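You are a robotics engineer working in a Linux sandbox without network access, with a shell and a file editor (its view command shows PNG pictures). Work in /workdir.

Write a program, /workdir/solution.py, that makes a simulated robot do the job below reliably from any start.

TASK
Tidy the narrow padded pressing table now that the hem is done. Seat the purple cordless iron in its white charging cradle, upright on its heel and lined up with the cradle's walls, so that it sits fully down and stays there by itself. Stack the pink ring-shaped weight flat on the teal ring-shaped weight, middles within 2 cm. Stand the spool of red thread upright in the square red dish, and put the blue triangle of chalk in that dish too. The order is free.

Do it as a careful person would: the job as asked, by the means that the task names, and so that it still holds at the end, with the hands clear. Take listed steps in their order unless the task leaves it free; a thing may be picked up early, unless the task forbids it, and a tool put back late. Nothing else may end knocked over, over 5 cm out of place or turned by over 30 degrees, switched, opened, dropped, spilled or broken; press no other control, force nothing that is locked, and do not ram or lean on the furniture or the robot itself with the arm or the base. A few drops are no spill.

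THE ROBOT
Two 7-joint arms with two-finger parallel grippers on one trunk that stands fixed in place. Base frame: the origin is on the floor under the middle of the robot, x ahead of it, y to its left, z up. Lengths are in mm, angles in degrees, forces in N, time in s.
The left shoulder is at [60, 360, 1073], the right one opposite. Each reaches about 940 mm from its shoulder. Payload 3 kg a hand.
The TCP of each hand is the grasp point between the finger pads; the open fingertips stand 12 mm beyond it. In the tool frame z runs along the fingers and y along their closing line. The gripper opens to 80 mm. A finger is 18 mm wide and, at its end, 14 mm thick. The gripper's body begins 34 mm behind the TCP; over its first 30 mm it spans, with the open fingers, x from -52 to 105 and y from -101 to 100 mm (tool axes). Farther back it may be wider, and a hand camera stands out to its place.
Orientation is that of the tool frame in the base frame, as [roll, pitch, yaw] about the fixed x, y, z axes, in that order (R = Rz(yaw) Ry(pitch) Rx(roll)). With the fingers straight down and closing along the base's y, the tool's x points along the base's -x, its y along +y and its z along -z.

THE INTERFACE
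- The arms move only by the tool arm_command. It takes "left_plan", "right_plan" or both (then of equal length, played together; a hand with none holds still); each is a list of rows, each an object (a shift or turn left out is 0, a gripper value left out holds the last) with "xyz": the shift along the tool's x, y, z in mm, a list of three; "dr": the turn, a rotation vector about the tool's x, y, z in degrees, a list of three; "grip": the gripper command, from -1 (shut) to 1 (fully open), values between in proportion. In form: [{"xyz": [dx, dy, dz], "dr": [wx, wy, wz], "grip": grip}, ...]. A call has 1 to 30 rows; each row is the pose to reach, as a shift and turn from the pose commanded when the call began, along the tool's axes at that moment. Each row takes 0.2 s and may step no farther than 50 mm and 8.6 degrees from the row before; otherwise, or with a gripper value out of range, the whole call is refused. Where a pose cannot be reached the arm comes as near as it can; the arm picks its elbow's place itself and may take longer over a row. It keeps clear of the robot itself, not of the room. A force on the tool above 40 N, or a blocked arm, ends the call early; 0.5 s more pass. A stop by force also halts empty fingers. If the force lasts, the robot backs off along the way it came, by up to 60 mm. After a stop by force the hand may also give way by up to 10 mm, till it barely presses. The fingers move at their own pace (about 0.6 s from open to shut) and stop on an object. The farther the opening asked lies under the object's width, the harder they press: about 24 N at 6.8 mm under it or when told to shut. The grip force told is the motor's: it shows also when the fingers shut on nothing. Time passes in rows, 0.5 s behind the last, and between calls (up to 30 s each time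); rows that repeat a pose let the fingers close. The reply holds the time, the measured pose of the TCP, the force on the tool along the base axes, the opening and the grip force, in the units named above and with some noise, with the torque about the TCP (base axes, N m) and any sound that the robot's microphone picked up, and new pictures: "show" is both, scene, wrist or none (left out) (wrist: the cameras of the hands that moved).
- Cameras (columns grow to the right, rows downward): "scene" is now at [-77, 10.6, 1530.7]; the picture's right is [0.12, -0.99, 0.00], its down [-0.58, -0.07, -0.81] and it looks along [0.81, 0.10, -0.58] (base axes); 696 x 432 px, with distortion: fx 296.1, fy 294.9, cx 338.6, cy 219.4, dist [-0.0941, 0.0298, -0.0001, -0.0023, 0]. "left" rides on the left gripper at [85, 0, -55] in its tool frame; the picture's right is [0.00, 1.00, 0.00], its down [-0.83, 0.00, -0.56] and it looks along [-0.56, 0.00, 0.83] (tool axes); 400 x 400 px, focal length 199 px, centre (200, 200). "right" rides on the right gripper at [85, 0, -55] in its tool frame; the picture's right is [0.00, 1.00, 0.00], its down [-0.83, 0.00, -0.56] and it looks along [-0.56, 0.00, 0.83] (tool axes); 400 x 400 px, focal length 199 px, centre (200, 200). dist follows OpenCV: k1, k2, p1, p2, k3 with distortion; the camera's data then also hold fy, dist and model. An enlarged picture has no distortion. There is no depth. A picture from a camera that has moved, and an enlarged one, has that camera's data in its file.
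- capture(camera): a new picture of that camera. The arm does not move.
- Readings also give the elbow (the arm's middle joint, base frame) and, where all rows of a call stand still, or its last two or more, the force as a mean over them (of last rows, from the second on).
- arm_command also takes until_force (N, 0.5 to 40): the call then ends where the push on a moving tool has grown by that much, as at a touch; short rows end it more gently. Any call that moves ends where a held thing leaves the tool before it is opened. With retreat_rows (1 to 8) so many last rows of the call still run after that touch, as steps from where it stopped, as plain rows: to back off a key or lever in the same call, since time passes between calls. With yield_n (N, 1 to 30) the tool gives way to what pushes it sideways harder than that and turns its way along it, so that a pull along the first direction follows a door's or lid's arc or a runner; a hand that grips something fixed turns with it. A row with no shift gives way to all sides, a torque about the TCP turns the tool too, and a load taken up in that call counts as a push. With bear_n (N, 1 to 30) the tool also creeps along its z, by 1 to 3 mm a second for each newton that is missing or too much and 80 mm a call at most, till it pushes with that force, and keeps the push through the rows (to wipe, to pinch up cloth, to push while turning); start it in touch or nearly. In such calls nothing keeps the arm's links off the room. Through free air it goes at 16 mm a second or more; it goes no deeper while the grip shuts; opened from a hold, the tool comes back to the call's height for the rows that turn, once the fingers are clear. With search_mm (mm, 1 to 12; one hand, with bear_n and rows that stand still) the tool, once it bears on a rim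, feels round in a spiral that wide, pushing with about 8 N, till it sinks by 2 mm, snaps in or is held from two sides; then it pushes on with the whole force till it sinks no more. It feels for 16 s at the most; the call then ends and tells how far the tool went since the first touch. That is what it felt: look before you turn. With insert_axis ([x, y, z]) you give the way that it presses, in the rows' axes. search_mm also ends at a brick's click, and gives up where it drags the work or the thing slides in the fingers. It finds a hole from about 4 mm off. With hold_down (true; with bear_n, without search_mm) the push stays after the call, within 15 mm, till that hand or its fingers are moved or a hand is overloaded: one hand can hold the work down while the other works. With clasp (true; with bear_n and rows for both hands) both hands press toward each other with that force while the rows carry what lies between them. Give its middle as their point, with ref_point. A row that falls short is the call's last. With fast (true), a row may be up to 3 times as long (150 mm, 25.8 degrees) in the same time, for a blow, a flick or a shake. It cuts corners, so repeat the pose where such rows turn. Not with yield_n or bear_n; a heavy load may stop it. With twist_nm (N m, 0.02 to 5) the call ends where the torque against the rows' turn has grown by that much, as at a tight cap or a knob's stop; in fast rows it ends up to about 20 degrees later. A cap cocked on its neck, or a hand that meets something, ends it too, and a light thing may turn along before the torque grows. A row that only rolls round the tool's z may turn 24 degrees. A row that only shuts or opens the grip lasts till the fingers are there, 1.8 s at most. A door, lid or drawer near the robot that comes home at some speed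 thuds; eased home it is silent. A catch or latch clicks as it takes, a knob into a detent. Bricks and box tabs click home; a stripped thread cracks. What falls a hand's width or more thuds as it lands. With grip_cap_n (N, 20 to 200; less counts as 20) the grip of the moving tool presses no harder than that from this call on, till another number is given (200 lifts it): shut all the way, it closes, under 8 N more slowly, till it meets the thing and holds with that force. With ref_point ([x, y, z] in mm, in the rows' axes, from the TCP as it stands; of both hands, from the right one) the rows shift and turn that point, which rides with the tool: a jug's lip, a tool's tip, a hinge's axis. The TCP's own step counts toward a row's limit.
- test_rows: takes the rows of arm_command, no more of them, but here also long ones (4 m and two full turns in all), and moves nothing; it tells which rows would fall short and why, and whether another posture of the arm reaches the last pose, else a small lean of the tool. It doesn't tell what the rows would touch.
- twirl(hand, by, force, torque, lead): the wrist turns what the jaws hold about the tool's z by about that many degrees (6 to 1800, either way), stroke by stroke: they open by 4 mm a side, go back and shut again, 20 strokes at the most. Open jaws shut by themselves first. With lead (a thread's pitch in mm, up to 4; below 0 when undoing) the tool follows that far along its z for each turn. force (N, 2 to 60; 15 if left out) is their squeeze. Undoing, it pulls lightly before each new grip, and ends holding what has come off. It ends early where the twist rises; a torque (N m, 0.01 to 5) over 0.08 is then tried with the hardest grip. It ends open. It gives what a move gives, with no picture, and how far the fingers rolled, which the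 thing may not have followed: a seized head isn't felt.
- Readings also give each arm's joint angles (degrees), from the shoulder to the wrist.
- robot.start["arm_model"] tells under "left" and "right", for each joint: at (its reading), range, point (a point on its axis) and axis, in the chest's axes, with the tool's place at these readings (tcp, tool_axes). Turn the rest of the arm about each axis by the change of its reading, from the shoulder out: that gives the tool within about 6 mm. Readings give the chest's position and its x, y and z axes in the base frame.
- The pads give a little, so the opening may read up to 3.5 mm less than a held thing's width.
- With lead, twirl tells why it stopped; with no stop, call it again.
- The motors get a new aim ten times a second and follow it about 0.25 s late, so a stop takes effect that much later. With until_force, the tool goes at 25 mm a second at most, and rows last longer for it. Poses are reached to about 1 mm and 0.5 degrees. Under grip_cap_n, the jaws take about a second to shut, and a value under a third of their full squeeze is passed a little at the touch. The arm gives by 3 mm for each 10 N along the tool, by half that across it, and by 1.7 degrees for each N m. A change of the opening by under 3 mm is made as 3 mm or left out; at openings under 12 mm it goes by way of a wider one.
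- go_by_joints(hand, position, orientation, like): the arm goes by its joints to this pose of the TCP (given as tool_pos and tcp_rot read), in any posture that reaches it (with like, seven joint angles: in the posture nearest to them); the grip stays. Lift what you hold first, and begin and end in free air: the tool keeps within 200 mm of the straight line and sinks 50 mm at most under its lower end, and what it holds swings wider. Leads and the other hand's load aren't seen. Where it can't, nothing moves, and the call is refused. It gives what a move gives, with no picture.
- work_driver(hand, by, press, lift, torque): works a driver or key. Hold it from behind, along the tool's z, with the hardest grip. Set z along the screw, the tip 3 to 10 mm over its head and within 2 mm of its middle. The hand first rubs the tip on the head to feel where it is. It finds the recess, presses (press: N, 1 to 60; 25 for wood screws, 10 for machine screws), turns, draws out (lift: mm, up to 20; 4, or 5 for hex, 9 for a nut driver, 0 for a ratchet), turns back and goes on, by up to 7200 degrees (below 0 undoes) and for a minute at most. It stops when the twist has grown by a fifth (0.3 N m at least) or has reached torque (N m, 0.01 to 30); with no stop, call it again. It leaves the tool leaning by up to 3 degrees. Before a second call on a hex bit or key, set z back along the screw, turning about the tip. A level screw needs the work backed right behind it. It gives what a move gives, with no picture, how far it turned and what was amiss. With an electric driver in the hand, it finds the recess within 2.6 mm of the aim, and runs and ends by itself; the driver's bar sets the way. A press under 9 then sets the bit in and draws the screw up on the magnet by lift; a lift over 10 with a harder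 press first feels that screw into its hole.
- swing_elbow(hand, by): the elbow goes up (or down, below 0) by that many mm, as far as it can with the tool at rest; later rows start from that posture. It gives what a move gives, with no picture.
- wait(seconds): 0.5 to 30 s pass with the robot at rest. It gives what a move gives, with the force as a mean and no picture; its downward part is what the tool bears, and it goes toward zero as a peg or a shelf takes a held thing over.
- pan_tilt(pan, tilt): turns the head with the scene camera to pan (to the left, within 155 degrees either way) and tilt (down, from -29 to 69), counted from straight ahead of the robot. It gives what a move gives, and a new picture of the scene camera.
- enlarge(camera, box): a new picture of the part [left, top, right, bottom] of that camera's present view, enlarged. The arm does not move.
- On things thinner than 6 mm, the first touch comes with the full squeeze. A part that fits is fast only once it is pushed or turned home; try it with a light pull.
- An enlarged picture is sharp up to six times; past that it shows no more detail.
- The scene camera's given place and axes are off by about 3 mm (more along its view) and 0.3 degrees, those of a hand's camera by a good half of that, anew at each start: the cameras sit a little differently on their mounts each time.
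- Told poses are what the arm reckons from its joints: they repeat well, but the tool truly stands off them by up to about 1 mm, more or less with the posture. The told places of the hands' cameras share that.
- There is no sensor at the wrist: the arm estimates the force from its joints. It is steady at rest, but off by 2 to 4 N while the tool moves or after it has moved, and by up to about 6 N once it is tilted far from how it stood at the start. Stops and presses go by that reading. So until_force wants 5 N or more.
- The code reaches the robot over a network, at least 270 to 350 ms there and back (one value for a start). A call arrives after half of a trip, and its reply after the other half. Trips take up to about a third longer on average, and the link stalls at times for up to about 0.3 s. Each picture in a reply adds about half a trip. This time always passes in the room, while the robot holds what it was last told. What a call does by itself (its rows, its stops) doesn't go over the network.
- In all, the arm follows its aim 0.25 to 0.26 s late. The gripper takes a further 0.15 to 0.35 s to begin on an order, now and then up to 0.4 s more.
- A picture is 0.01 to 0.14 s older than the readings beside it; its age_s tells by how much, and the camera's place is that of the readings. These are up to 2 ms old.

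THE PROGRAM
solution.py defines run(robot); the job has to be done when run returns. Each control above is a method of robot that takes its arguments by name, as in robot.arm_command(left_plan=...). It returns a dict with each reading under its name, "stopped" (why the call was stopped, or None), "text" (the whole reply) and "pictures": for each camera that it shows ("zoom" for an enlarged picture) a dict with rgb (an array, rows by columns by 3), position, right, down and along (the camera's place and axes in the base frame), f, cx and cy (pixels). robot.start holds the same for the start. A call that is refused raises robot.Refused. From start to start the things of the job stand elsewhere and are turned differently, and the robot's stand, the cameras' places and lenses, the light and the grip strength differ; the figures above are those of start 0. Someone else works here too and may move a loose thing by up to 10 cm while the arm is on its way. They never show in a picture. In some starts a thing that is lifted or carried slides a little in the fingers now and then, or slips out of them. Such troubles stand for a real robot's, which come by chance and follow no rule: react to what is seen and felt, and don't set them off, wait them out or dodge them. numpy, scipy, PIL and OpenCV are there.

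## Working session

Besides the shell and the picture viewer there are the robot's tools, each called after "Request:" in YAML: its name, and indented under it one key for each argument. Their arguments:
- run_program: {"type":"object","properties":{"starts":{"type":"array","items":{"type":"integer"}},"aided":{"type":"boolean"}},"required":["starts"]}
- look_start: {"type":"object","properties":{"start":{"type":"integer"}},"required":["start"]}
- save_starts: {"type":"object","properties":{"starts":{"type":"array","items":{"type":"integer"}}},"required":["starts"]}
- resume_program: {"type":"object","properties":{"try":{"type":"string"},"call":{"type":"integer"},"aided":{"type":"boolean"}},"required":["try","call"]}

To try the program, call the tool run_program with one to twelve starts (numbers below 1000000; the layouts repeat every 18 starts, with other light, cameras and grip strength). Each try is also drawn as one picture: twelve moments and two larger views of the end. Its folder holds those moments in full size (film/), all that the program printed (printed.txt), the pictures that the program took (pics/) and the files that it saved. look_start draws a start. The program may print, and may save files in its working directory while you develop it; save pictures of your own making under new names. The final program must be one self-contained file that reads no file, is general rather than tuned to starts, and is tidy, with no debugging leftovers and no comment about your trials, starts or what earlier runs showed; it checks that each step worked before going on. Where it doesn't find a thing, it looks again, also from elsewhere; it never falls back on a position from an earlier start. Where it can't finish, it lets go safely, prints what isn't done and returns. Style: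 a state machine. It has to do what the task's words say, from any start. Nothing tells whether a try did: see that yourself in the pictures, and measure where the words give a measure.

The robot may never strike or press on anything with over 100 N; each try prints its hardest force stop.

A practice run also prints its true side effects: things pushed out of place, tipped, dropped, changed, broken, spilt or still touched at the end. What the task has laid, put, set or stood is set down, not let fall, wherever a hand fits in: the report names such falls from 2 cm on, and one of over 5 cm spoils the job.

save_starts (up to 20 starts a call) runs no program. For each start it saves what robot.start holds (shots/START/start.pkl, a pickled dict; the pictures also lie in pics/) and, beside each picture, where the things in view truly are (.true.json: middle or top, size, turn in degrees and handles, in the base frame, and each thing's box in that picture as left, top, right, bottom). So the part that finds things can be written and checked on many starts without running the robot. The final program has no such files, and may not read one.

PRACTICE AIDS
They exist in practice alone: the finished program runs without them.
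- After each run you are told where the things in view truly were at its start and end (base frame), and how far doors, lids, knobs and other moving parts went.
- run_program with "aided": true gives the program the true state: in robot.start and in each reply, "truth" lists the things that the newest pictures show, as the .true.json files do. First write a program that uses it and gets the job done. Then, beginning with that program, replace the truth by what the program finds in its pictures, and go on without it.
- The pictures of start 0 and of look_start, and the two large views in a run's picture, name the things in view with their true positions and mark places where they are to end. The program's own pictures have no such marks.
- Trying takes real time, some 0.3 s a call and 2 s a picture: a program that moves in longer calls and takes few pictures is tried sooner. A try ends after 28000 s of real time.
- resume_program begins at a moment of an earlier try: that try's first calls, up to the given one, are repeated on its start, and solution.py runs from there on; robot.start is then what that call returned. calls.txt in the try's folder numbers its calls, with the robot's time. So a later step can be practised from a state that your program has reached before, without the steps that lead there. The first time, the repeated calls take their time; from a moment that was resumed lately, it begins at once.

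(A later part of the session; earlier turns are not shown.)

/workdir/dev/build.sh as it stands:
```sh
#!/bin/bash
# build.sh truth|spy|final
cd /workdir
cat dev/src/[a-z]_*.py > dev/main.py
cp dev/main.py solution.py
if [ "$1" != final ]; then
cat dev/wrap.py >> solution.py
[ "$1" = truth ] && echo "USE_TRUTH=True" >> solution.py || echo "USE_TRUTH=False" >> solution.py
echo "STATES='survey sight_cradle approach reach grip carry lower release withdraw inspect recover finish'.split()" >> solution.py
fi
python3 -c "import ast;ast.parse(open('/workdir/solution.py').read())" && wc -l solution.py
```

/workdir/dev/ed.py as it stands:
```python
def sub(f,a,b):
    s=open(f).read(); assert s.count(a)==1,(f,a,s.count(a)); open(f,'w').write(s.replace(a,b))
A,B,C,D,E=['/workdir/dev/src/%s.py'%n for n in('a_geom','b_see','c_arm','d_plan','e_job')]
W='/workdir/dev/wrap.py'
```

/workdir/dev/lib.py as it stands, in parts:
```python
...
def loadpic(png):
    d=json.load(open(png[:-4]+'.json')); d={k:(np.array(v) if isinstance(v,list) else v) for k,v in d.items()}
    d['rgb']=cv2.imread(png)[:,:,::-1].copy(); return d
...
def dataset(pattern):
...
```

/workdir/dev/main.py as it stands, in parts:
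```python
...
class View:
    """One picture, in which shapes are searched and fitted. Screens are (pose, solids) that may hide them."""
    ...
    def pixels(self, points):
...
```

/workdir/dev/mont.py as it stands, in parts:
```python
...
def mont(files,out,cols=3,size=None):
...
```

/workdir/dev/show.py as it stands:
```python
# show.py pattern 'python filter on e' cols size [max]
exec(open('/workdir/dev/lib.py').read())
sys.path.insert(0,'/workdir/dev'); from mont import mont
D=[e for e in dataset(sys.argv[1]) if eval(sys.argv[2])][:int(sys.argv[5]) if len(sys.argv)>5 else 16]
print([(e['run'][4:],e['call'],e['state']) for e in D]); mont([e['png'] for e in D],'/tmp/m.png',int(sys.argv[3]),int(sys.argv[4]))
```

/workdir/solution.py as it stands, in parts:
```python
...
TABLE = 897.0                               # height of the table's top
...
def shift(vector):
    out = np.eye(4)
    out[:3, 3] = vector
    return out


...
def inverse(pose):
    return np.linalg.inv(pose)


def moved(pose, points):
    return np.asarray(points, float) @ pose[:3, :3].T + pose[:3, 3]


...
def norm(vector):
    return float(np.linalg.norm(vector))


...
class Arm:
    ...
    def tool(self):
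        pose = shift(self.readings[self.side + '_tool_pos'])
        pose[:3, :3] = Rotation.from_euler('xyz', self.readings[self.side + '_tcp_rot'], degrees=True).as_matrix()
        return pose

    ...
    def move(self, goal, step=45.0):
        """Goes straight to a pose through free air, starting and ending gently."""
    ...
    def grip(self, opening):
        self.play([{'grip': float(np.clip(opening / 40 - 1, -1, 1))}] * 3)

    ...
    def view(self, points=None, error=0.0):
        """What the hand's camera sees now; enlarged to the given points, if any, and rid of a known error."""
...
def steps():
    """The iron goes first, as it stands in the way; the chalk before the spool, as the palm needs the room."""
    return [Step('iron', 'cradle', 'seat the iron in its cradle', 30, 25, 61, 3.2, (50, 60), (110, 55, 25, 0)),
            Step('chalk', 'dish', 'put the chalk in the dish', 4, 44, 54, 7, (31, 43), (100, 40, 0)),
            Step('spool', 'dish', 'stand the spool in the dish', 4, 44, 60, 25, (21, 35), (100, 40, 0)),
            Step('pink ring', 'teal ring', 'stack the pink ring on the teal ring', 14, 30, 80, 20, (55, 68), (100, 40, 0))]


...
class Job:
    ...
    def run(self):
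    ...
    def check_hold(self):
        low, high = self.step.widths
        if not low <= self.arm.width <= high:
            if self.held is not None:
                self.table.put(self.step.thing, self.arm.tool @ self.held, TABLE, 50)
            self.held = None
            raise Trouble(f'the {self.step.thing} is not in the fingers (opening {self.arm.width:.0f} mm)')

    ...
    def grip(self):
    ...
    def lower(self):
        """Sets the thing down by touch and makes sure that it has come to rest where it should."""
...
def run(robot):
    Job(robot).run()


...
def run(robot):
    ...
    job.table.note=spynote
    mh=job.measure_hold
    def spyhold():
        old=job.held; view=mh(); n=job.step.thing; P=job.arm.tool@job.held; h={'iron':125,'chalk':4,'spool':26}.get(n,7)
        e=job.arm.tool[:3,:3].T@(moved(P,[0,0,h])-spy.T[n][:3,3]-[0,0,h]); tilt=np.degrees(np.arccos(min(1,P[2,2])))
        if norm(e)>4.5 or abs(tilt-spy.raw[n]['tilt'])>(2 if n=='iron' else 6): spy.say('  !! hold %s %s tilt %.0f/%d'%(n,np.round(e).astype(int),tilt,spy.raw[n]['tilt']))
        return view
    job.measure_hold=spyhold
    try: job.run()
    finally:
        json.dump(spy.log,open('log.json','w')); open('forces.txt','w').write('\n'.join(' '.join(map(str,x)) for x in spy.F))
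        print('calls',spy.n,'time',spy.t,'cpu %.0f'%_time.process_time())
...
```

```bash
cd /workdir/dev && python3 - <<'EOF'
exec(open('/workdir/dev/ed.py').read())
sub(W,"    try: job.run()\n","""    if DROP:
        rng=np.random.default_rng(int(abs(robot.start['left_tool_pos'][0]*10+robot.start['pictures']['scene']['f']*100))+SEED); todo=dict(DROP); lower=job.lower
        def hacked():
            n=job.step.thing
            if n not in todo: return lower()
            d=rng.uniform(*todo.pop(n)); B=job.known[job.step.base]; u=(inverse(B)@job.origin)[:3,3]*(1,1,0)
            u=u/(norm(u) if n=='pink ring' else np.abs(u).max())*d; P=job.arm.tool@job.held
            v=moved(B,u)-P[:3,3]; v[2]=max(0,TABLE+(34 if n=='pink ring' else 44)-P[2,3]); job.arm.move(shift(v)@job.arm.tool); job.arm.grip(80); spy.state='inspect'; job.arm.view()
            print('  DROP',n,'%.0f'%d,spy.raw[n]['centre'],spy.raw[n]['yaw'],'tilt',spy.raw[n]['tilt'],'call',spy.n); job.check_hold()
        job.lower=hacked
    if ONLY: job.steps[:]=[s for s in job.steps if s.thing in ONLY]
    try: job.run()
""")
sub(W,"_NAMES=","DROP={}; SEED=0; ONLY=()\n_NAMES=")
EOF
./build.sh spy; echo "DROP={'chalk':(42,58),'spool':(34,58),'pink ring':(33,60)}" >> ../solution.py
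```

```text
1192 solution.py
```

Request:
run_program:
  starts: [52,53,54,55]
  aided: true

```text
start 52: the program ran to its end; ended at 402 s after 201 calls; force stops 0; side effects: table spool tipped; picture: runs/024_start52/film.png
truly, at the start (base frame, mm): cordless iron middle [570.0, -3.0, 1022.0], turned -86.0 degrees; iron charging base top [762.0, 114.0, 927.0], turned -86.0 degrees; pattern weight middle [468.0, 132.0, 904.0], turned -14.0 degrees; pattern weight middle [580.0, 117.0, 904.0], turned -21.0 degrees; thread spool middle [483.0, 11.0, 923.0], turned -86.0 degrees; red sorting dish middle [326.0, 43.0, 909.0], turned -86.0 degrees; tailors chalk middle [316.0, 125.0, 901.0], turned -14.0 degrees; cordless iron heat dial middle [571.0, -18.0, 982.0], turned to 0.0 degrees (shut 0.0, open 180.0); thimble middle [303.0, -59.0, 909.0], turned -86.0 degrees; iron charging base middle [762.0, 114.0, 919.0], turned -86.0 degrees
truly, at the end (base frame, mm): cordless iron middle [761.0, 110.0, 1052.0], turned -86.0 degrees; iron charging base top [762.0, 114.0, 927.0], turned -86.0 degrees; pattern weight middle [580.0, 117.0, 918.0], turned -14.0 degrees; pattern weight middle [580.0, 117.0, 904.0], turned -21.0 degrees; thread spool middle [433.0, 27.0, 910.0], turned -87.0 degrees; red sorting dish middle [326.0, 43.0, 909.0], turned -86.0 degrees; tailors chalk middle [337.0, 43.0, 905.0], turned 3.0 degrees; door magnet middle [818.0, -335.0, 1240.0], turned -86.0 degrees
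truly, parts that move: cordless iron heat dial turns from 0 (shut) to 180 (open) degrees: 0 at the start, 0 to 0 on the way, 0 at the end; left leaf's pull-out prop slides from 0 (shut) to 160 (open) mm: 0 at the start, 0 to 0 on the way, 0 at the end; right leaf's pull-out prop slides from 0 (shut) to 160 (open) mm: 0 at the start, 0 to 0 on the way, 0 at the end; left table leaf turns from 0 (shut) to 90 (open) degrees: -0 at the start, -0 to -0 on the way, -0 at the end; treadle top right drawer slides from 0 (shut) to 240 (open) mm: 0 at the start, 0 to 0 on the way, 0 at the end; right table leaf turns from 0 (shut) to 90 (open) degrees: -0 at the start, -0 to -0 on the way, -0 at the end
 mm)
  !! wrong chalk [ 0  7  0 59] recover 62
  !! wrong chalk [  0   7   0 -59] inspect 64
[64] ap42 rea gr50 ca ca ca ca rec wi in
  !! wrong chalk [ 0  6  0 59] approach 69
  !! wrong chalk [ 1  6  0 59] approach 71
  !! wrong chalk [  0   6   0 -60] reach 74
  !! wrong chalk [  0   7   0 -59] reach 76
  ## in hand chalk [0. 0. 0.] tilt 180 w 37 grip 78
  !! hold chalk [0 8 0] tilt 0/180 grip 78
  ## in hand chalk [-0.  0. -0.] tilt 180 w 37 carry 80
  !! hold chalk [0 8 0] tilt 0/180 carry 80
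  ## in hand chalk [-0. -0. -0.] tilt 180 w 37 carry 82
  !! hold chalk [1 8 0] tilt 0/180 carry 82
  ## in hand chalk [-0.  0.  0.] tilt 180 w 37 lower 85
  !! hold chalk [1 8 0] tilt 0/180 lower 85
  !! wrong chalk [  0   7   0 -60] inspect 88
[88] ap66 ap69 rea gr76 ca ca ca lo82 rel wi in
  stop 101 carry stopped in row 3 (right hand): the held thing left the tool; the comma
carry: the spool is not in the fingers (opening 13 mm)
[104] ap90 rea gr98 ca rec wi in
  !! wrong chalk [  1   7   0 -60] carry 120
  ## in hand spool [-49.  -7.  58.] tilt 90 w 80 inspect 125
  DROP spool 57 [433.0, 27.0, 910.0] -87.0 tilt 90 call 125
hacked: the spool is not in the fingers (opening 80 mm)
  !! wrong chalk [  1   7   0 -59] recover 126
  unseen spool inspect 128
[128] ap106 rea gr114 ca ca ca ca rec wi in
  unseen spool survey 131
  unseen spool survey 132
  unseen spool survey 133
  unseen spool survey 135
  unseen spool survey 137
  unseen spool survey 139
  unseen spool survey 142
  unseen spool survey 144
  unseen spool survey 146
survey: cannot see the spool
  ## in hand pink ring [ 5. -0. 24.] tilt 21 w 80 inspect 163
  DROP pink ring 36 [540.0, 122.0, 914.0] -14.0 tilt 21 call 163
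hacked: the pink ring is not in the fingers (opening 80 mm)
  !! wrong pink ring [ -1   1 -10   0] recover 164
  !! wrong pink ring [ -1   0 -10   0] inspect 166
[166] ap147 rea gr154 ca ca ca rec wi in
  unseen spool survey 169
  unseen spool survey 170
  unseen spool survey 172
  unseen spool survey 174
  unseen spool survey 177
  unseen spool survey 179
survey: cannot see the spool
  !! wrong pink ring [ -1   0 -10   0] approach 182
  !! wrong pink ring [ -1   0 -10   0] reach 185
  unseen pink ring reach 187
  ## in hand pink ring [0. 0. 0.] tilt 20 w 62 grip 189
  !! hold pink ring [-1  0 10] tilt 5/20 grip 189
  ## in hand pink ring [-0. -0. -1.] tilt 20 w 62 carry 191
[199] ap180 rea gr187 ca ca ca lo193 rel wi in
Not done: stand the spool in the dish
calls 201 time 401.2 cpu 65

start 53: the program ran to its end; ended at 351 s after 181 calls; force stops 0; side effects: table spool tipped; picture: runs/024_start53/film.png
truly, at the start (base frame, mm): cordless iron middle [621.0, -80.0, 1022.0], turned -87.0 degrees; iron charging base top [816.0, 33.0, 927.0], turned -87.0 degrees; pattern weight middle [565.0, 53.0, 904.0], turned 72.0 degrees; pattern weight middle [677.0, 69.0, 904.0], turned -98.0 degrees; thread spool middle [537.0, -60.0, 923.0], turned -9.0 degrees; red sorting dish middle [378.0, -29.0, 909.0], turned -87.0 degrees; tailors chalk middle [341.0, 94.0, 901.0], turned -69.0 degrees; cordless iron heat dial middle [622.0, -95.0, 982.0], turned to 0.0 degrees (shut 0.0, open 180.0); thimble middle [353.0, -130.0, 909.0], turned -87.0 degrees
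truly, at the end (base frame, mm): cordless iron middle [816.0, 31.0, 1052.0], turned -88.0 degrees; iron charging base top [816.0, 33.0, 927.0], turned -87.0 degrees; pattern weight middle [677.0, 69.0, 918.0], turned 73.0 degrees; pattern weight middle [677.0, 69.0, 904.0], turned -98.0 degrees; thread spool middle [366.0, -48.0, 919.0], turned 106.0 degrees; red sorting dish middle [378.0, -29.0, 909.0], turned -87.0 degrees; tailors chalk middle [389.0, -29.0, 905.0], turned 1.0 degrees; thimble middle [353.0, -130.0, 909.0], turned -87.0 degrees; door magnet middle [862.0, -417.0, 1240.0], turned -87.0 degrees
truly, parts that move: cordless iron heat dial turns from 0 (shut) to 180 (open) degrees: 0 at the start, 0 to 0 on the way, 0 at the end; left leaf's pull-out prop slides from 0 (shut) to 160 (open) mm: 0 at the start, 0 to 0 on the way, 0 at the end; right leaf's pull-out prop slides from 0 (shut) to 160 (open) mm: 0 at the start, 0 to 0 on the way, 0 at the end; right table leaf turns from 0 (shut) to 90 (open) degrees: -0 at the start, -0 to -0 on the way, -0 at the end; left table leaf turns from 0 (shut) to 90 (open) degrees: -0 at the start, -0 to -0 on the way, -0 at the end; treadle top right drawer slides from 0 (shut) to 240 (open) mm: 0 at the start, 0 to 0 on the way, 0 at the end
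[0] 
[38] si ap9 rea gr19 ca ca ca ca lo29 rel wi in
  ## in hand chalk [ 4. 39. 44.] tilt 180 w 80 inspect 59
  DROP chalk 46 [359.0, 56.0, 901.0] 82.0 tilt 180 call 59
hacked: the chalk is not in the fingers (opening 80 mm)
  !! wrong chalk [  1   7   0 -59] recover 60
  !! wrong chalk [  1   7   0 -60] inspect 62
[62] ap42 rea gr50 ca ca ca rec wi in
  !! wrong chalk [ 2  7  0 59] approach 67
  !! wrong chalk [ 1  7  0 59] reach 70
  !! wrong chalk [  1   8   0 -60] reach 72
  ## in hand chalk [0. 0. 0.] tilt 180 w 38 grip 74
  !! hold chalk [-1  7  0] tilt 0/180 grip 74
  ## in hand chalk [ 0. -0. -0.] tilt 180 w 38 carry 76
  !! hold chalk [-1  7  0] tilt 0/180 carry 76
  ## in hand chalk [ 1. -1. -0.] tilt 180 w 38 carry 78
  !! hold chalk [-2  8  0] tilt 0/180 carry 78
  ## in hand chalk [ 0. -1.  5.] tilt 180 w 37 lower 81
  !! hold chalk [-1  8  0] tilt 2/180 lower 81
  !! wrong chalk [  2   8   0 -60] inspect 84
[84] ap64 rea gr72 ca ca ca lo78 rel wi in
  !! wrong chalk [ 1  8  0 60] carry 100
  ## in hand spool [57. -7. 48.] tilt 95 w 80 inspect 105
  DROP spool 41 [366.0, -48.0, 919.0] 106.0 tilt 95 call 105
hacked: the spool is not in the fingers (opening 80 mm)
  !! wrong chalk [  1   8   0 -59] recover 106
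  unseen spool inspect 108
[108] ap86 rea gr94 ca ca ca ca rec wi in
  unseen spool survey 111
  unseen spool survey 112
  unseen spool survey 113
  unseen spool survey 115
  unseen spool survey 117
  unseen spool survey 119
  unseen spool survey 122
  unseen spool survey 124
  unseen spool survey 126
survey: cannot see the spool
  ## in hand pink ring [12.  0. 34.] tilt 0 w 80 inspect 143
  DROP pink ring 48 [616.0, 63.0, 904.0] 75.0 tilt 0 call 143
hacked: the pink ring is not in the fingers (opening 80 mm)
[146] ap127 rea gr134 ca ca ca rec wi in
  unseen spool survey 149
  unseen spool survey 150
  unseen spool survey 152
  unseen spool survey 154
  unseen spool survey 157
  unseen spool survey 159
survey: cannot see the spool
[179] ap160 rea gr167 ca ca ca lo173 rel wi in
Not done: stand the spool in the dish
calls 181 time 350.5 cpu 52

start 54: the program ran to its end; ended at 550 s after 250 calls; force stops 0; side effects: none; picture: runs/024_start54/film.png
truly, at the start (base frame, mm): cordless iron middle [677.0, -66.0, 1022.0], turned -91.0 degrees; iron charging base top [879.0, 33.0, 927.0], turned -91.0 degrees; pattern weight middle [561.0, 80.0, 904.0], turned -91.0 degrees; pattern weight middle [712.0, 105.0, 904.0], turned 83.0 degrees; thread spool middle [599.0, -84.0, 923.0], turned 6.0 degrees; red sorting dish middle [434.0, 25.0, 909.0], turned 125.0 degrees; tailors chalk middle [547.0, -8.0, 901.0], turned -161.0 degrees; cordless iron heat dial middle [677.0, -80.0, 982.0], turned to 0.0 degrees (shut 0.0, open 180.0); thimble middle [406.0, -96.0, 909.0], turned -91.0 degrees
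truly, at the end (base frame, mm): cordless iron middle [696.0, -48.0, 1022.0], turned -125.0 degrees; iron charging base top [879.0, 33.0, 927.0], turned -91.0 degrees; pattern weight middle [656.0, 102.0, 911.0], turned -100.0 degrees; pattern weight middle [714.0, 105.0, 904.0], turned 84.0 degrees; thread spool middle [599.0, -84.0, 923.0], turned 6.0 degrees; red sorting dish middle [434.0, 26.0, 909.0], turned 125.0 degrees; tailors chalk middle [420.0, 35.0, 905.0], turned -115.0 degrees; thimble middle [406.0, -96.0, 909.0], turned -91.0 degrees
truly, parts that move: cordless iron heat dial turns from 0 (shut) to 180 (open) degrees: 0 at the start, 0 to 0 on the way, 0 at the end; left leaf's pull-out prop slides from 0 (shut) to 160 (open) mm: 0 at the start, 0 to 0 on the way, 0 at the end; right leaf's pull-out prop slides from 0 (shut) to 160 (open) mm: 0 at the start, 0 to 0 on the way, 0 at the end; left table leaf turns from 0 (shut) to 90 (open) degrees: -0 at the start, -0 to -0 on the way, -0 at the end; treadle top right drawer slides from 0 (shut) to 240 (open) mm: 0 at the start, 0 to 0 on the way, 0 at the end
 5. -4. 31.] tilt 17 w 55 recover 188
  !! hold pink ring [ -6   4 -31] tilt 19/17 recover 188
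  stop 189 carry stopped in row 1 (left hand): the held thing left the tool; the comman
carry: the pink ring is not in the fingers (opening 0 mm)
  unseen pink ring inspect 192
[192] ap176 rea gr183 ca rec ca rec wi in
  !! wrong pink ring [ 3  3 -9  0] approach 197
  unseen pink ring reach 200
  unseen pink ring reach 202
  ## in hand pink ring [0. 0. 0.] tilt 16 w 60 grip 204
  stop 205 carry stopped in row 2 (left hand): the held thing left the tool; the comman
carry: the pink ring is not in the fingers (opening 50 mm)
  ## moved pink ring [664.0, 94.0, 913.0] -85.0 -> [659.0, 98.0, 912.0] -85.0 tilt 15 in recover
  stop 207 withdraw stopped in row 1 (left hand): the held thing left the tool; the comman
withdraw: the left hand fell short: stopped in row 1 (left hand): the held thing left the tool; the commanded pose is now the measured one
  unseen pink ring inspect 210
[210] ap194 rea gr202 ca rec wi rec wi in
  unseen pink ring approach 215
approach: the hand does not see the pink ring
  unseen pink ring inspect 218
[218] ap212 rec wi in
  ## moved iron [677.0, -66.0, 1022.0] -91.0 -> [689.0, -46.0, 1022.0] -120.0 tilt 0 in approach
  !! wrong pink ring [ 0 -1 -8  0] approach 223
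  ## moved iron [689.0, -46.0, 1022.0] -120.0 -> [693.0, -47.0, 1022.0] -124.0 tilt 0 in reach
  !! wrong pink ring [ 0 -1 -8  0] reach 226
  ## moved iron [693.0, -47.0, 1022.0] -124.0 -> [696.0, -48.0, 1022.0] -125.0 tilt 0 in reach
  unseen pink ring reach 228
  ## in hand pink ring [0. 0. 0.] tilt 15 w 64 grip 230
  stop 231 carry stopped in row 2 (right hand): the held thing left the tool; the comma
carry: the pink ring is not in the fingers (opening 0 mm)
  ## moved pink ring [659.0, 98.0, 912.0] -85.0 -> [656.0, 102.0, 911.0] -100.0 tilt 15 in recover
  !! wrong pink ring [ 0  0 -7  0] inspect 234
[234] ap220 rea gr228 ca rec wi in
  !! wrong cradle [-163 -163    0    0] approach 238
  unseen pink ring approach 238
approach: the hand does not see the pink ring
  unseen pink ring inspect 241
[241] ap236 rec wi in
  !! wrong cradle [-164 -170    0    0] approach 245
  unseen pink ring approach 245
approach: the hand does not see the pink ring
  !! wrong cradle [-164 -172    0    0] recover 246
  unseen pink ring inspect 248
[248] ap243 rec wi in
Not done: seat the iron in its cradle; stand the spool in the dish; stack the pink ring on the teal ring
calls 250 time 549.9 cpu 144

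start 55: the program ran to its end; ended at 312 s after 165 calls; force stops 0; side effects: table spool tipped; picture: runs/024_start55/film.png
truly, at the start (base frame, mm): cordless iron middle [592.0, -23.0, 1022.0], turned -86.0 degrees; iron charging base top [785.0, 93.0, 927.0], turned -86.0 degrees; pattern weight middle [484.0, 106.0, 904.0], turned 171.0 degrees; pattern weight middle [701.0, -34.0, 904.0], turned 93.0 degrees; thread spool middle [495.0, -23.0, 923.0], turned 137.0 degrees; red sorting dish middle [399.0, -25.0, 909.0], turned -164.0 degrees; tailors chalk middle [378.0, 121.0, 901.0], turned -4.0 degrees; cordless iron heat dial middle [593.0, -37.0, 982.0], turned to 0.0 degrees (shut 0.0, open 180.0); iron charging base middle [785.0, 93.0, 919.0], turned -86.0 degrees; thimble middle [325.0, -77.0, 909.0], turned -86.0 degrees
truly, at the end (base frame, mm): cordless iron middle [782.0, 89.0, 1052.0], turned -88.0 degrees; iron charging base top [785.0, 93.0, 927.0], turned -86.0 degrees; pattern weight middle [701.0, -34.0, 918.0], turned -171.0 degrees; pattern weight middle [701.0, -34.0, 904.0], turned 93.0 degrees; thread spool middle [398.0, -55.0, 918.0], turned 109.0 degrees; red sorting dish middle [399.0, -25.0, 909.0], turned -164.0 degrees; tailors chalk middle [405.0, -23.0, 905.0], turned 12.0 degrees; door magnet middle [837.0, -356.0, 1240.0], turned -86.0 degrees
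truly, parts that move: cordless iron heat dial turns from 0 (shut) to 180 (open) degrees: 0 at the start, 0 to 0 on the way, 0 at the end; right leaf's pull-out prop slides from 0 (shut) to 160 (open) mm: 0 at the start, 0 to 0 on the way, 0 at the end; left table leaf turns from 0 (shut) to 90 (open) degrees: -0 at the start, -0 to -0 on the way, -0 at the end; right table leaf turns from 0 (shut) to 90 (open) degrees: -0 at the start, -0 to -0 on the way, -0 at the end; left locker left door turns from 0 (shut) to 100 (open) degrees: 0 at the start, 0 to 0 on the way, 0 at the end
[0] 
  !! wrong cradle [  7 -16   0   0] survey 4
[40] si ap9 rea gr19 ca ca ca ca ca lo31 rel wi in
  ## in hand chalk [ -2. -46.  41.] tilt 180 w 80 inspect 65
  DROP chalk 42 [405.0, -24.0, 905.0] 12.0 tilt 180 call 65
hacked: the chalk is not in the fingers (opening 80 mm)
  !! wrong chalk [ 1  8  0 60] recover 66
  !! wrong chalk [  1   8   0 -60] inspect 68
[68] ap44 rea gr52 ca ca ca ca ca rec wi in
  !! wrong chalk [ 1  8  0 60] approach 73
  ## in hand spool [ 43. -33.  49.] tilt 94 w 80 inspect 87
  DROP spool 43 [398.0, -55.0, 918.0] 109.0 tilt 94 call 87
hacked: the spool is not in the fingers (opening 80 mm)
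  !! wrong chalk [ 1  7  0 59] recover 88
  unseen spool inspect 90
[90] ap70 rea gr78 ca ca ca rec wi in
  unseen spool survey 93
  unseen spool survey 94
  unseen spool survey 95
  unseen spool survey 97
  unseen spool survey 99
  unseen spool survey 101
  unseen spool survey 104
  unseen spool survey 106
  unseen spool survey 108
survey: cannot see the spool
  ## in hand pink ring [10.  7. 34.] tilt 0 w 80 inspect 127
  DROP pink ring 50 [649.0, -1.0, 904.0] 178.0 tilt 0 call 127
hacked: the pink ring is not in the fingers (opening 80 mm)
[130] ap109 rea gr116 ca ca ca ca rec wi in
  unseen spool survey 133
  unseen spool survey 134
  unseen spool survey 136
  unseen spool survey 138
  unseen spool survey 141
  unseen spool survey 143
survey: cannot see the spool
[163] ap144 rea gr151 ca ca ca lo157 rel wi in
Not done: stand the spool in the dish
calls 165 time 311.2 cpu 46
```

```bash
cd /workdir/runs/024_start54; grep -v "chalk\|pink" printed.txt | cut -c1-220 | head -60; sed -n 1,12p forces.txt | cut -c1-220; grep -v "chalk\|pink" ../024_start55/printed.txt | head -3
```

```text
[0] 
  unseen cradle sight_cradle 9
sight_cradle: the left hand does not see the cradle
  !! wrong iron [3 7 0 4] inspect 11
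[11] si rec wi in
  unseen cradle sight_cradle 20
sight_cradle: the left hand does not see the cradle
  !! wrong iron [ 3 12  0  4] recover 21
[22] si rec wi in
  unseen cradle sight_cradle 31
sight_cradle: the left hand does not see the cradle
[33] si rec wi in
  unseen cradle sight_cradle 42
sight_cradle: the left hand does not see the cradle
[44] si rec wi in
  unseen cradle sight_cradle 53
sight_cradle: the left hand does not see the cradle
  !! wrong iron [ 3 10  0  3] recover 54
[55] si rec wi in
  unseen cradle sight_cradle 64
sight_cradle: the left hand does not see the cradle
[66] si rec wi in
  unseen cradle sight_cradle 75
sight_cradle: the left hand does not see the cradle
[77] si rec wi in
[101] ap81 rea gr89 ca ca ca rec wi in
[123] ap103 rea gr111 ca ca ca lo117 rel wi in
approach: there is no room for the hand
[128] ap125 rec wi in
approach: there is no room for the hand
[132] ap129 rec wi in
approach: there is no room for the hand
[136] ap133 rec wi in
approach: there is no room for the hand
[140] ap137 rec wi in
approach: there is no room for the hand
  unseen spool inspect 144
[144] ap141 rec wi in
approach: there is no room for the hand
[148] ap145 rec wi in
approach: there is no room for the hand
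[152] ap149 rec wi in
[174] ap153 rea gr160 ca ca ca ca rec wi in
carry: there is no room for the hand
  stop 189 carry stopped in row 1 (left hand): the held thing left the tool; the comman
[192] ap176 rea gr183 ca rec ca rec wi in
  stop 205 carry stopped in row 2 (left hand): the held thing left the tool; the comman
  stop 207 withdraw stopped in row 1 (left hand): the held thing left the tool; the comman
withdraw: the left hand fell short: stopped in row 1 (left hand): the held thing left the tool; the commanded pose is now the measured one
[210] ap194 rea gr202 ca rec wi rec wi in
[218] ap212 rec wi in
  ## moved iron [677.0, -66.0, 1022.0] -91.0 -> [689.0, -46.0, 1022.0] -120.0 tilt 0 in approach
  ## moved iron [689.0, -46.0, 1022.0] -120.0 -> [693.0, -47.0, 1022.0] -124.0 tilt 0 in reach
  ## moved iron [693.0, -47.0, 1022.0] -124.0 -> [696.0, -48.0, 1022.0] -125.0 tilt 0 in reach
  stop 231 carry stopped in row 2 (right hand): the held thing left the tool; the comma
[234] ap220 rea gr228 ca rec wi in
  !! wrong cradle [-163 -163    0    0] approach 238
[241] ap236 rec wi in
  !! wrong cradle [-164 -170    0    0] approach 245
  !! wrong cradle [-164 -172    0    0] recover 246
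5 sight_cradle arm_command [429.9, -359.8, 1249.7] [-180.0, 0.0, 180.0] [-1.8, 0.8, -0.4] [0.04, -0.24, 0.11] 79.9 0.0 None
6 sight_cradle go_by_joints [516.1, -34.9, 1157.7] [-179.7, -82.0, -4.2] [-0.4, -0.8, 1.0] [0.27, 0.04, 0.21] 79.9 0.1 None
7 sight_cradle arm_command [552.4, 53.8, 1083.4] [-179.1, -81.9, -4.7] [-1.3, -0.2, 0.9] [-0.02, 0.07, 0.11] 79.9 0.0 None
12 survey arm_command [430.6, 53.6, 1200.5] [-179.5, -81.8, -4.2] [-1.4, 0.2, 1.6] [0.14, 0.13, -0.02] 79.9 0.1 None
13 survey go_by_joints [429.8, -360.1, 1250.1] [-179.8, 0.0, 179.9] [0.9, 0.5, 0.2] [0.16, 0.18, 0.19] 79.9 0.0 None
14 survey arm_command [429.8, -359.9, 1249.9] [-179.7, 0.0, -180.0] [-2.2, -0.7, -0.2] [0.05, -0.12, 0.39] 79.9 0.2 None
16 sight_cradle arm_command [430.2, -359.8, 1249.9] [-179.7, 0.0, -180.0] [1.3, 0.6, -1.1] [-0.06, 0.15, 0.23] 79.9 0.1 None
17 sight_cradle go_by_joints [522.5, -53.9, 1158.0] [-179.4, -82.1, 1.9] [-0.5, -1.1, 1.6] [0.17, 0.12, 0.15] 79.9 0.1 None
18 sight_cradle arm_command [548.6, 17.6, 1083.5] [-178.5, -82.0, 1.3] [-1.4, -1.0, 1.7] [0.13, 0.32, 0.1] 79.9 0.1 None
23 survey arm_command [429.5, 17.6, 1199.9] [-179.0, -81.9, 1.8] [-0.2, -0.3, 0.9] [0.1, 0.09, -0.05] 79.9 0.1 None
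24 survey go_by_joints [429.7, -360.0, 1250.1] [179.9, -0.1, 180.0] [-0.1, -0.1, 1.1] [0.32, -0.04, 0.26] 79.9 0.0 None
25 survey arm_command [429.9, -359.9, 1249.9] [-180.0, -0.1, -179.9] [-0.1, -0.3, 1.4] [0.32, -0.07, 0.18] 79.9 0.1 None
[0] 
  !! wrong cradle [  7 -16   0   0] survey 4
[40] si ap9 rea gr19 ca ca ca ca ca lo31 rel wi in
```

```bash
cd /workdir/dev && export OMP_NUM_THREADS=1; python3 case.py 024_start54 9 cradle 024_start54 8 cradle 024_start54 20 cradle && cp /tmp/m.png /tmp/a.png && python3 show.py 024_start54 'e["call"] in (0,9) and e["cam"]!="scene"' 3 420 && python3 -c "
import cv2,numpy as np
a=cv2.imread('/tmp/a.png');b=cv2.imread('/tmp/m.png');w=min(a.shape[1],b.shape[1]);cv2.imwrite('/tmp/m.png',np.vstack([a[:,:w],b[:,:w]]))"
```

```text
024_start54 9 cradle sight_cradle dist 395 | true: 0.10 v1.00 [ 0.4  0.5  0.  -0.3] | stayed: 0.09 v1.00 [ 0.3  0.6  0.  -0.3] | chosen: 0.26 v0.97 [158.8 -94.    0.   -1.3]
024_start54 8 cradle sight_cradle dist 462 | true: 0.53 v1.00 [ 0.2 -3.6  0.  -0.4] | stayed: 0.52 v1.00 [ 0.2 -3.6  0.  -0.2] | chosen: 0.52 v1.00 [ 0.2 -3.6  0.  -0.2]
024_start54 20 cradle sight_cradle dist 395 | true: 0.11 v1.00 [ 0.4 -7.4  0.   0.1] | stayed: 0.11 v1.00 [ 0.3 -7.2  0.   0.1] | chosen: 0.24 v0.77 [ 127.2 -101.8    0.     3.5]
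[('start54', 0, ''), ('start54', 0, ''), ('start54', 9, 'sight_cradle')]
```

View /tmp/m.png

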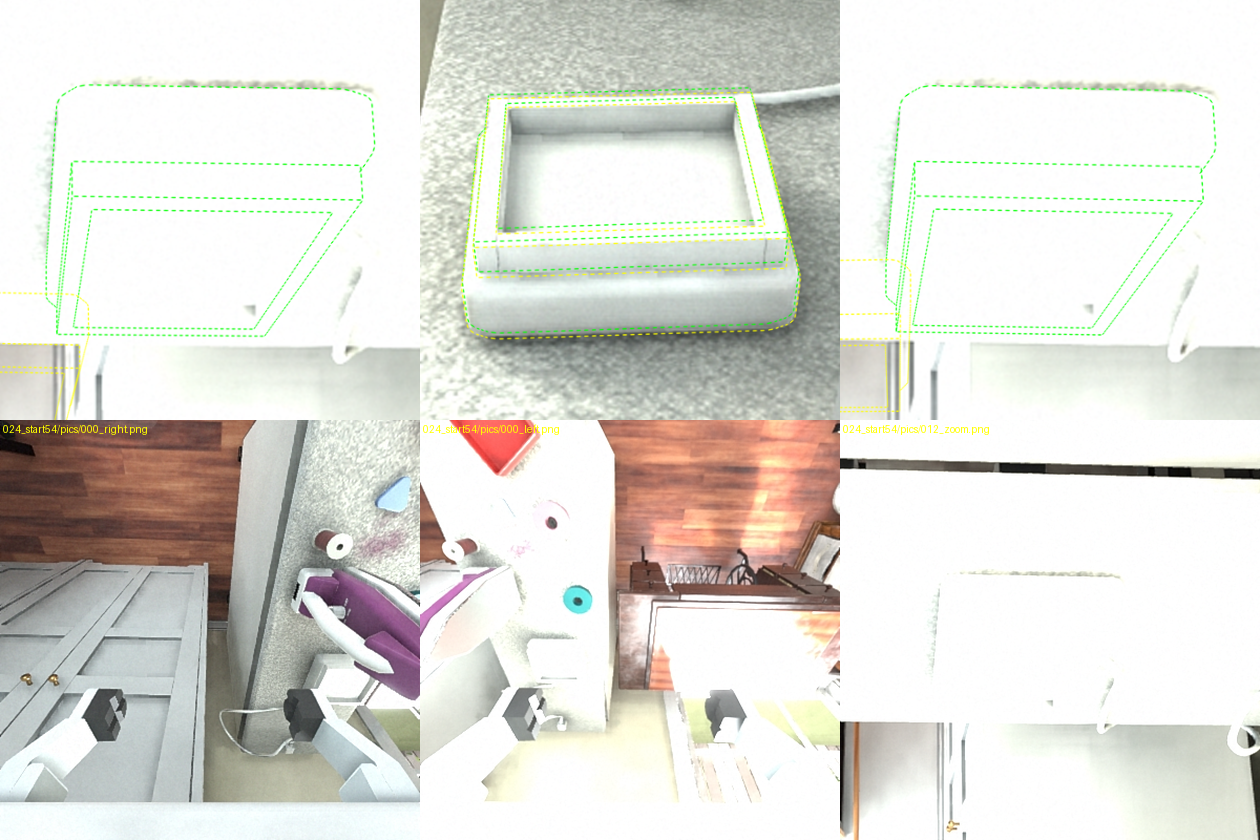

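```bash
cd /workdir/dev && export OMP_NUM_THREADS=1; cat > e10.py <<'EOF'
exec(open('/workdir/dev/lib.py').read())
R=[]
for f in sorted(glob.glob('/workdir/shots/*/pics/000_*.png'))+sorted(glob.glob('/workdir/runs/0[12]*/pics/000_*.png')):
    if not os.path.exists(f[:-4]+'.json'): continue
    p=loadpic(f); v=View(p); pts=np.array([(x,y,TABLE) for x in range(400,750,10) for y in range(-80,100,10)],float)
    px=v.pixels(pts); ok=((px>0)&(px<v.size-1)).all(1); c=p['rgb'][px[ok,1].astype(int),px[ok,0].astype(int)]
    R.append((f.split('/')[3],f.split('_')[-1][:-4],np.median(c.mean(1)),(c.min(1)>248).mean(),p['rgb'].mean(),np.median(p['rgb'].mean(2)),f))
for cam in('left','right','scene'):
    r=[x for x in R if x[1]==cam]; a=np.array([x[2:6] for x in r])
    print(cam,len(r),'table',np.percentile(a[:,0],[0,10,50,90,100]).round(),'mean',np.percentile(a[:,2],[0,10,50,90,100]).round(),'median',np.percentile(a[:,3],[0,10,50,90,100]).round())
    print([(x[0],round(x[2]),round(x[3],2)) for x in sorted(r,key=lambda x:-x[2])[:7]])
sys.path.insert(0,'/workdir/dev'); from mont import mont
D=[e['png'] for e in dataset('024_start54') if e['cam']=='left' and e['call']>0]
mont([x[-1] for x in sorted(R,key=lambda x:-x[2])[:8]]+D[:24:6],'/tmp/m.png',4,330)
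EOF
python3 e10.py
```

```text
left 94 table [ 88.  93. 115. 142. 254.] mean [ 93. 103. 123. 145. 218.] median [ 80.  91. 114. 139. 252.]
[('024_start54', 254, np.float64(0.75)), ('128', 206, np.float64(0.06)), ('146', 186, np.float64(0.0)), ('125', 175, np.float64(0.0)), ('104', 175, np.float64(0.0)), ('101', 152, np.float64(0.0)), ('133', 151, np.float64(0.0))]
right 94 table [ 96. 116. 135. 160. 212.] mean [109. 125. 139. 156. 167.] median [112. 132. 146. 167. 182.]
[('15', 212, np.float64(0.17)), ('024_start54', 201, np.float64(0.11)), ('146', 196, np.float64(0.1)), ('128', 193, np.float64(0.06)), ('125', 179, np.float64(0.06)), ('104', 168, np.float64(0.01)), ('141', 168, np.float64(0.01))]
scene 94 table [ 90.  98. 113. 141. 217.] mean [102. 109. 119. 131. 157.] median [ 94. 105. 118. 130. 157.]
[('146', 217, np.float64(0.05)), ('104', 174, np.float64(0.0)), ('125', 172, np.float64(0.0)), ('141', 168, np.float64(0.0)), ('128', 168, np.float64(0.0)), ('9', 152, np.float64(0.0)), ('15', 151, np.float64(0.0))]
```

View /tmp/m.png

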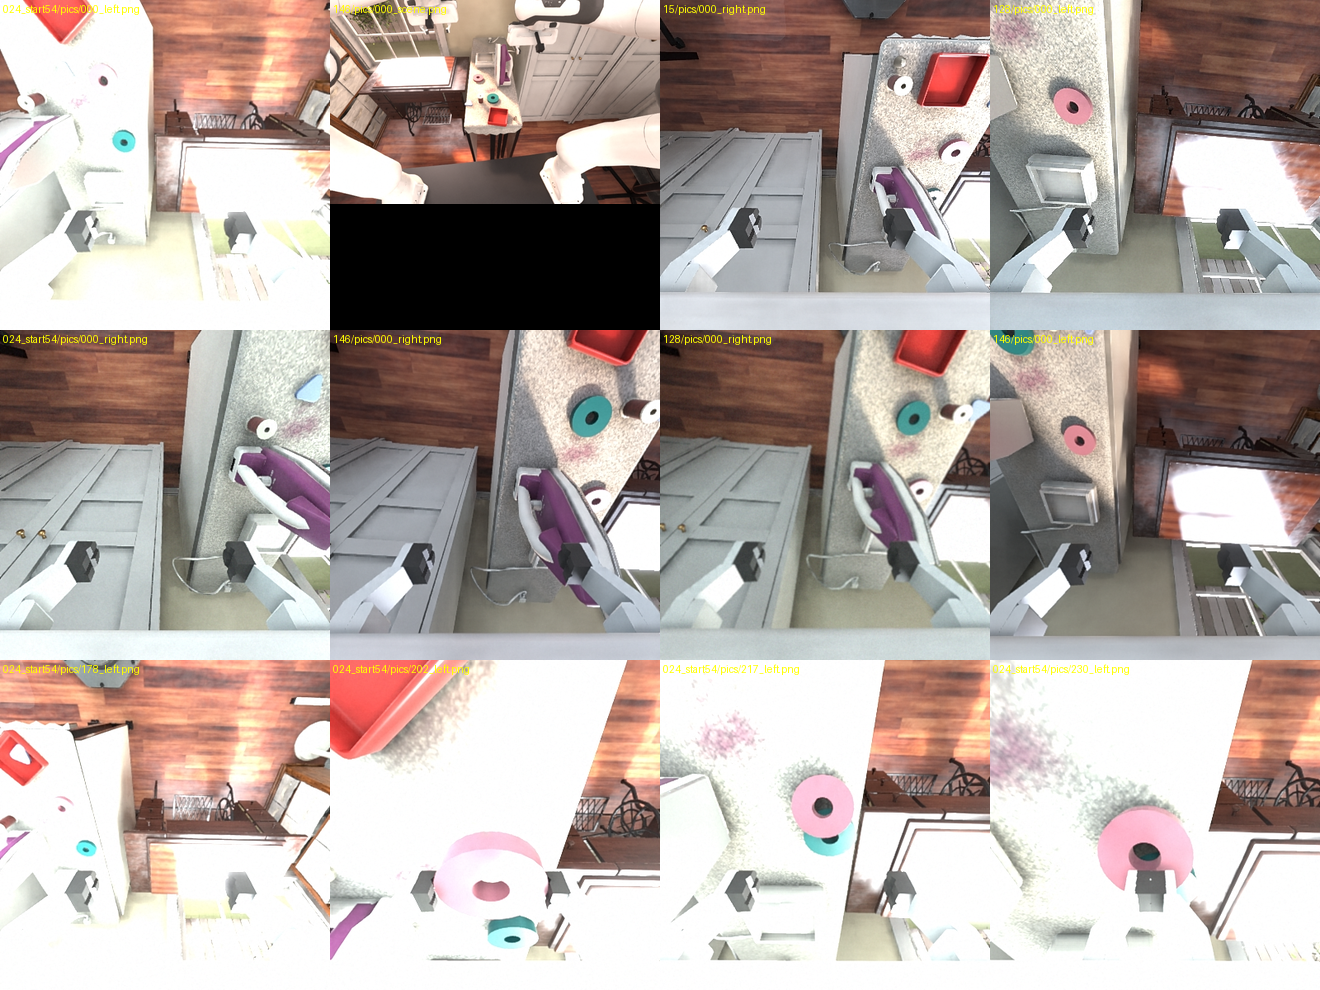

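```bash
cd /workdir/runs; python3 - <<'EOF'
import glob,re,numpy as np
n=0
for f in sorted(glob.glob('*/forces.txt')):
    L=open(f).read().split('\n'); g=None; n+=1
    for l in L:
        m=re.match(r'(\d+) (\w+) \w+ (\[.*?\]) \[.*\] ([\d.-]+) ([\d.-]+) (.*)',l)
        if not m: continue
        p=np.array(eval(m[3]))
        if m[2]=='grip': g=p; w=float(m[4]); k=int(m[1])
        if 'left the tool' in m[6]: print(f[:11],m[2],'w %.0f'%w,'calls',int(m[1])-k,'level %.0f up %.0f'%(np.linalg.norm((p-g)[:2]),(p-g)[2]))
print(n)
EOF
```

```text
019_start41 carry w 37 calls 4 level 61 up 44
023_start49 carry w 64 calls 2 level 1 up 34
023_start50 carry w 63 calls 2 level 0 up 35
024_start52 carry w 31 calls 2 level 0 up 45
024_start54 carry w 64 calls 5 level 0 up 30
024_start54 carry w 60 calls 2 level 0 up 24
024_start54 withdraw w 60 calls 4 level 0 up 25
024_start54 carry w 64 calls 2 level 0 up 31
16
```

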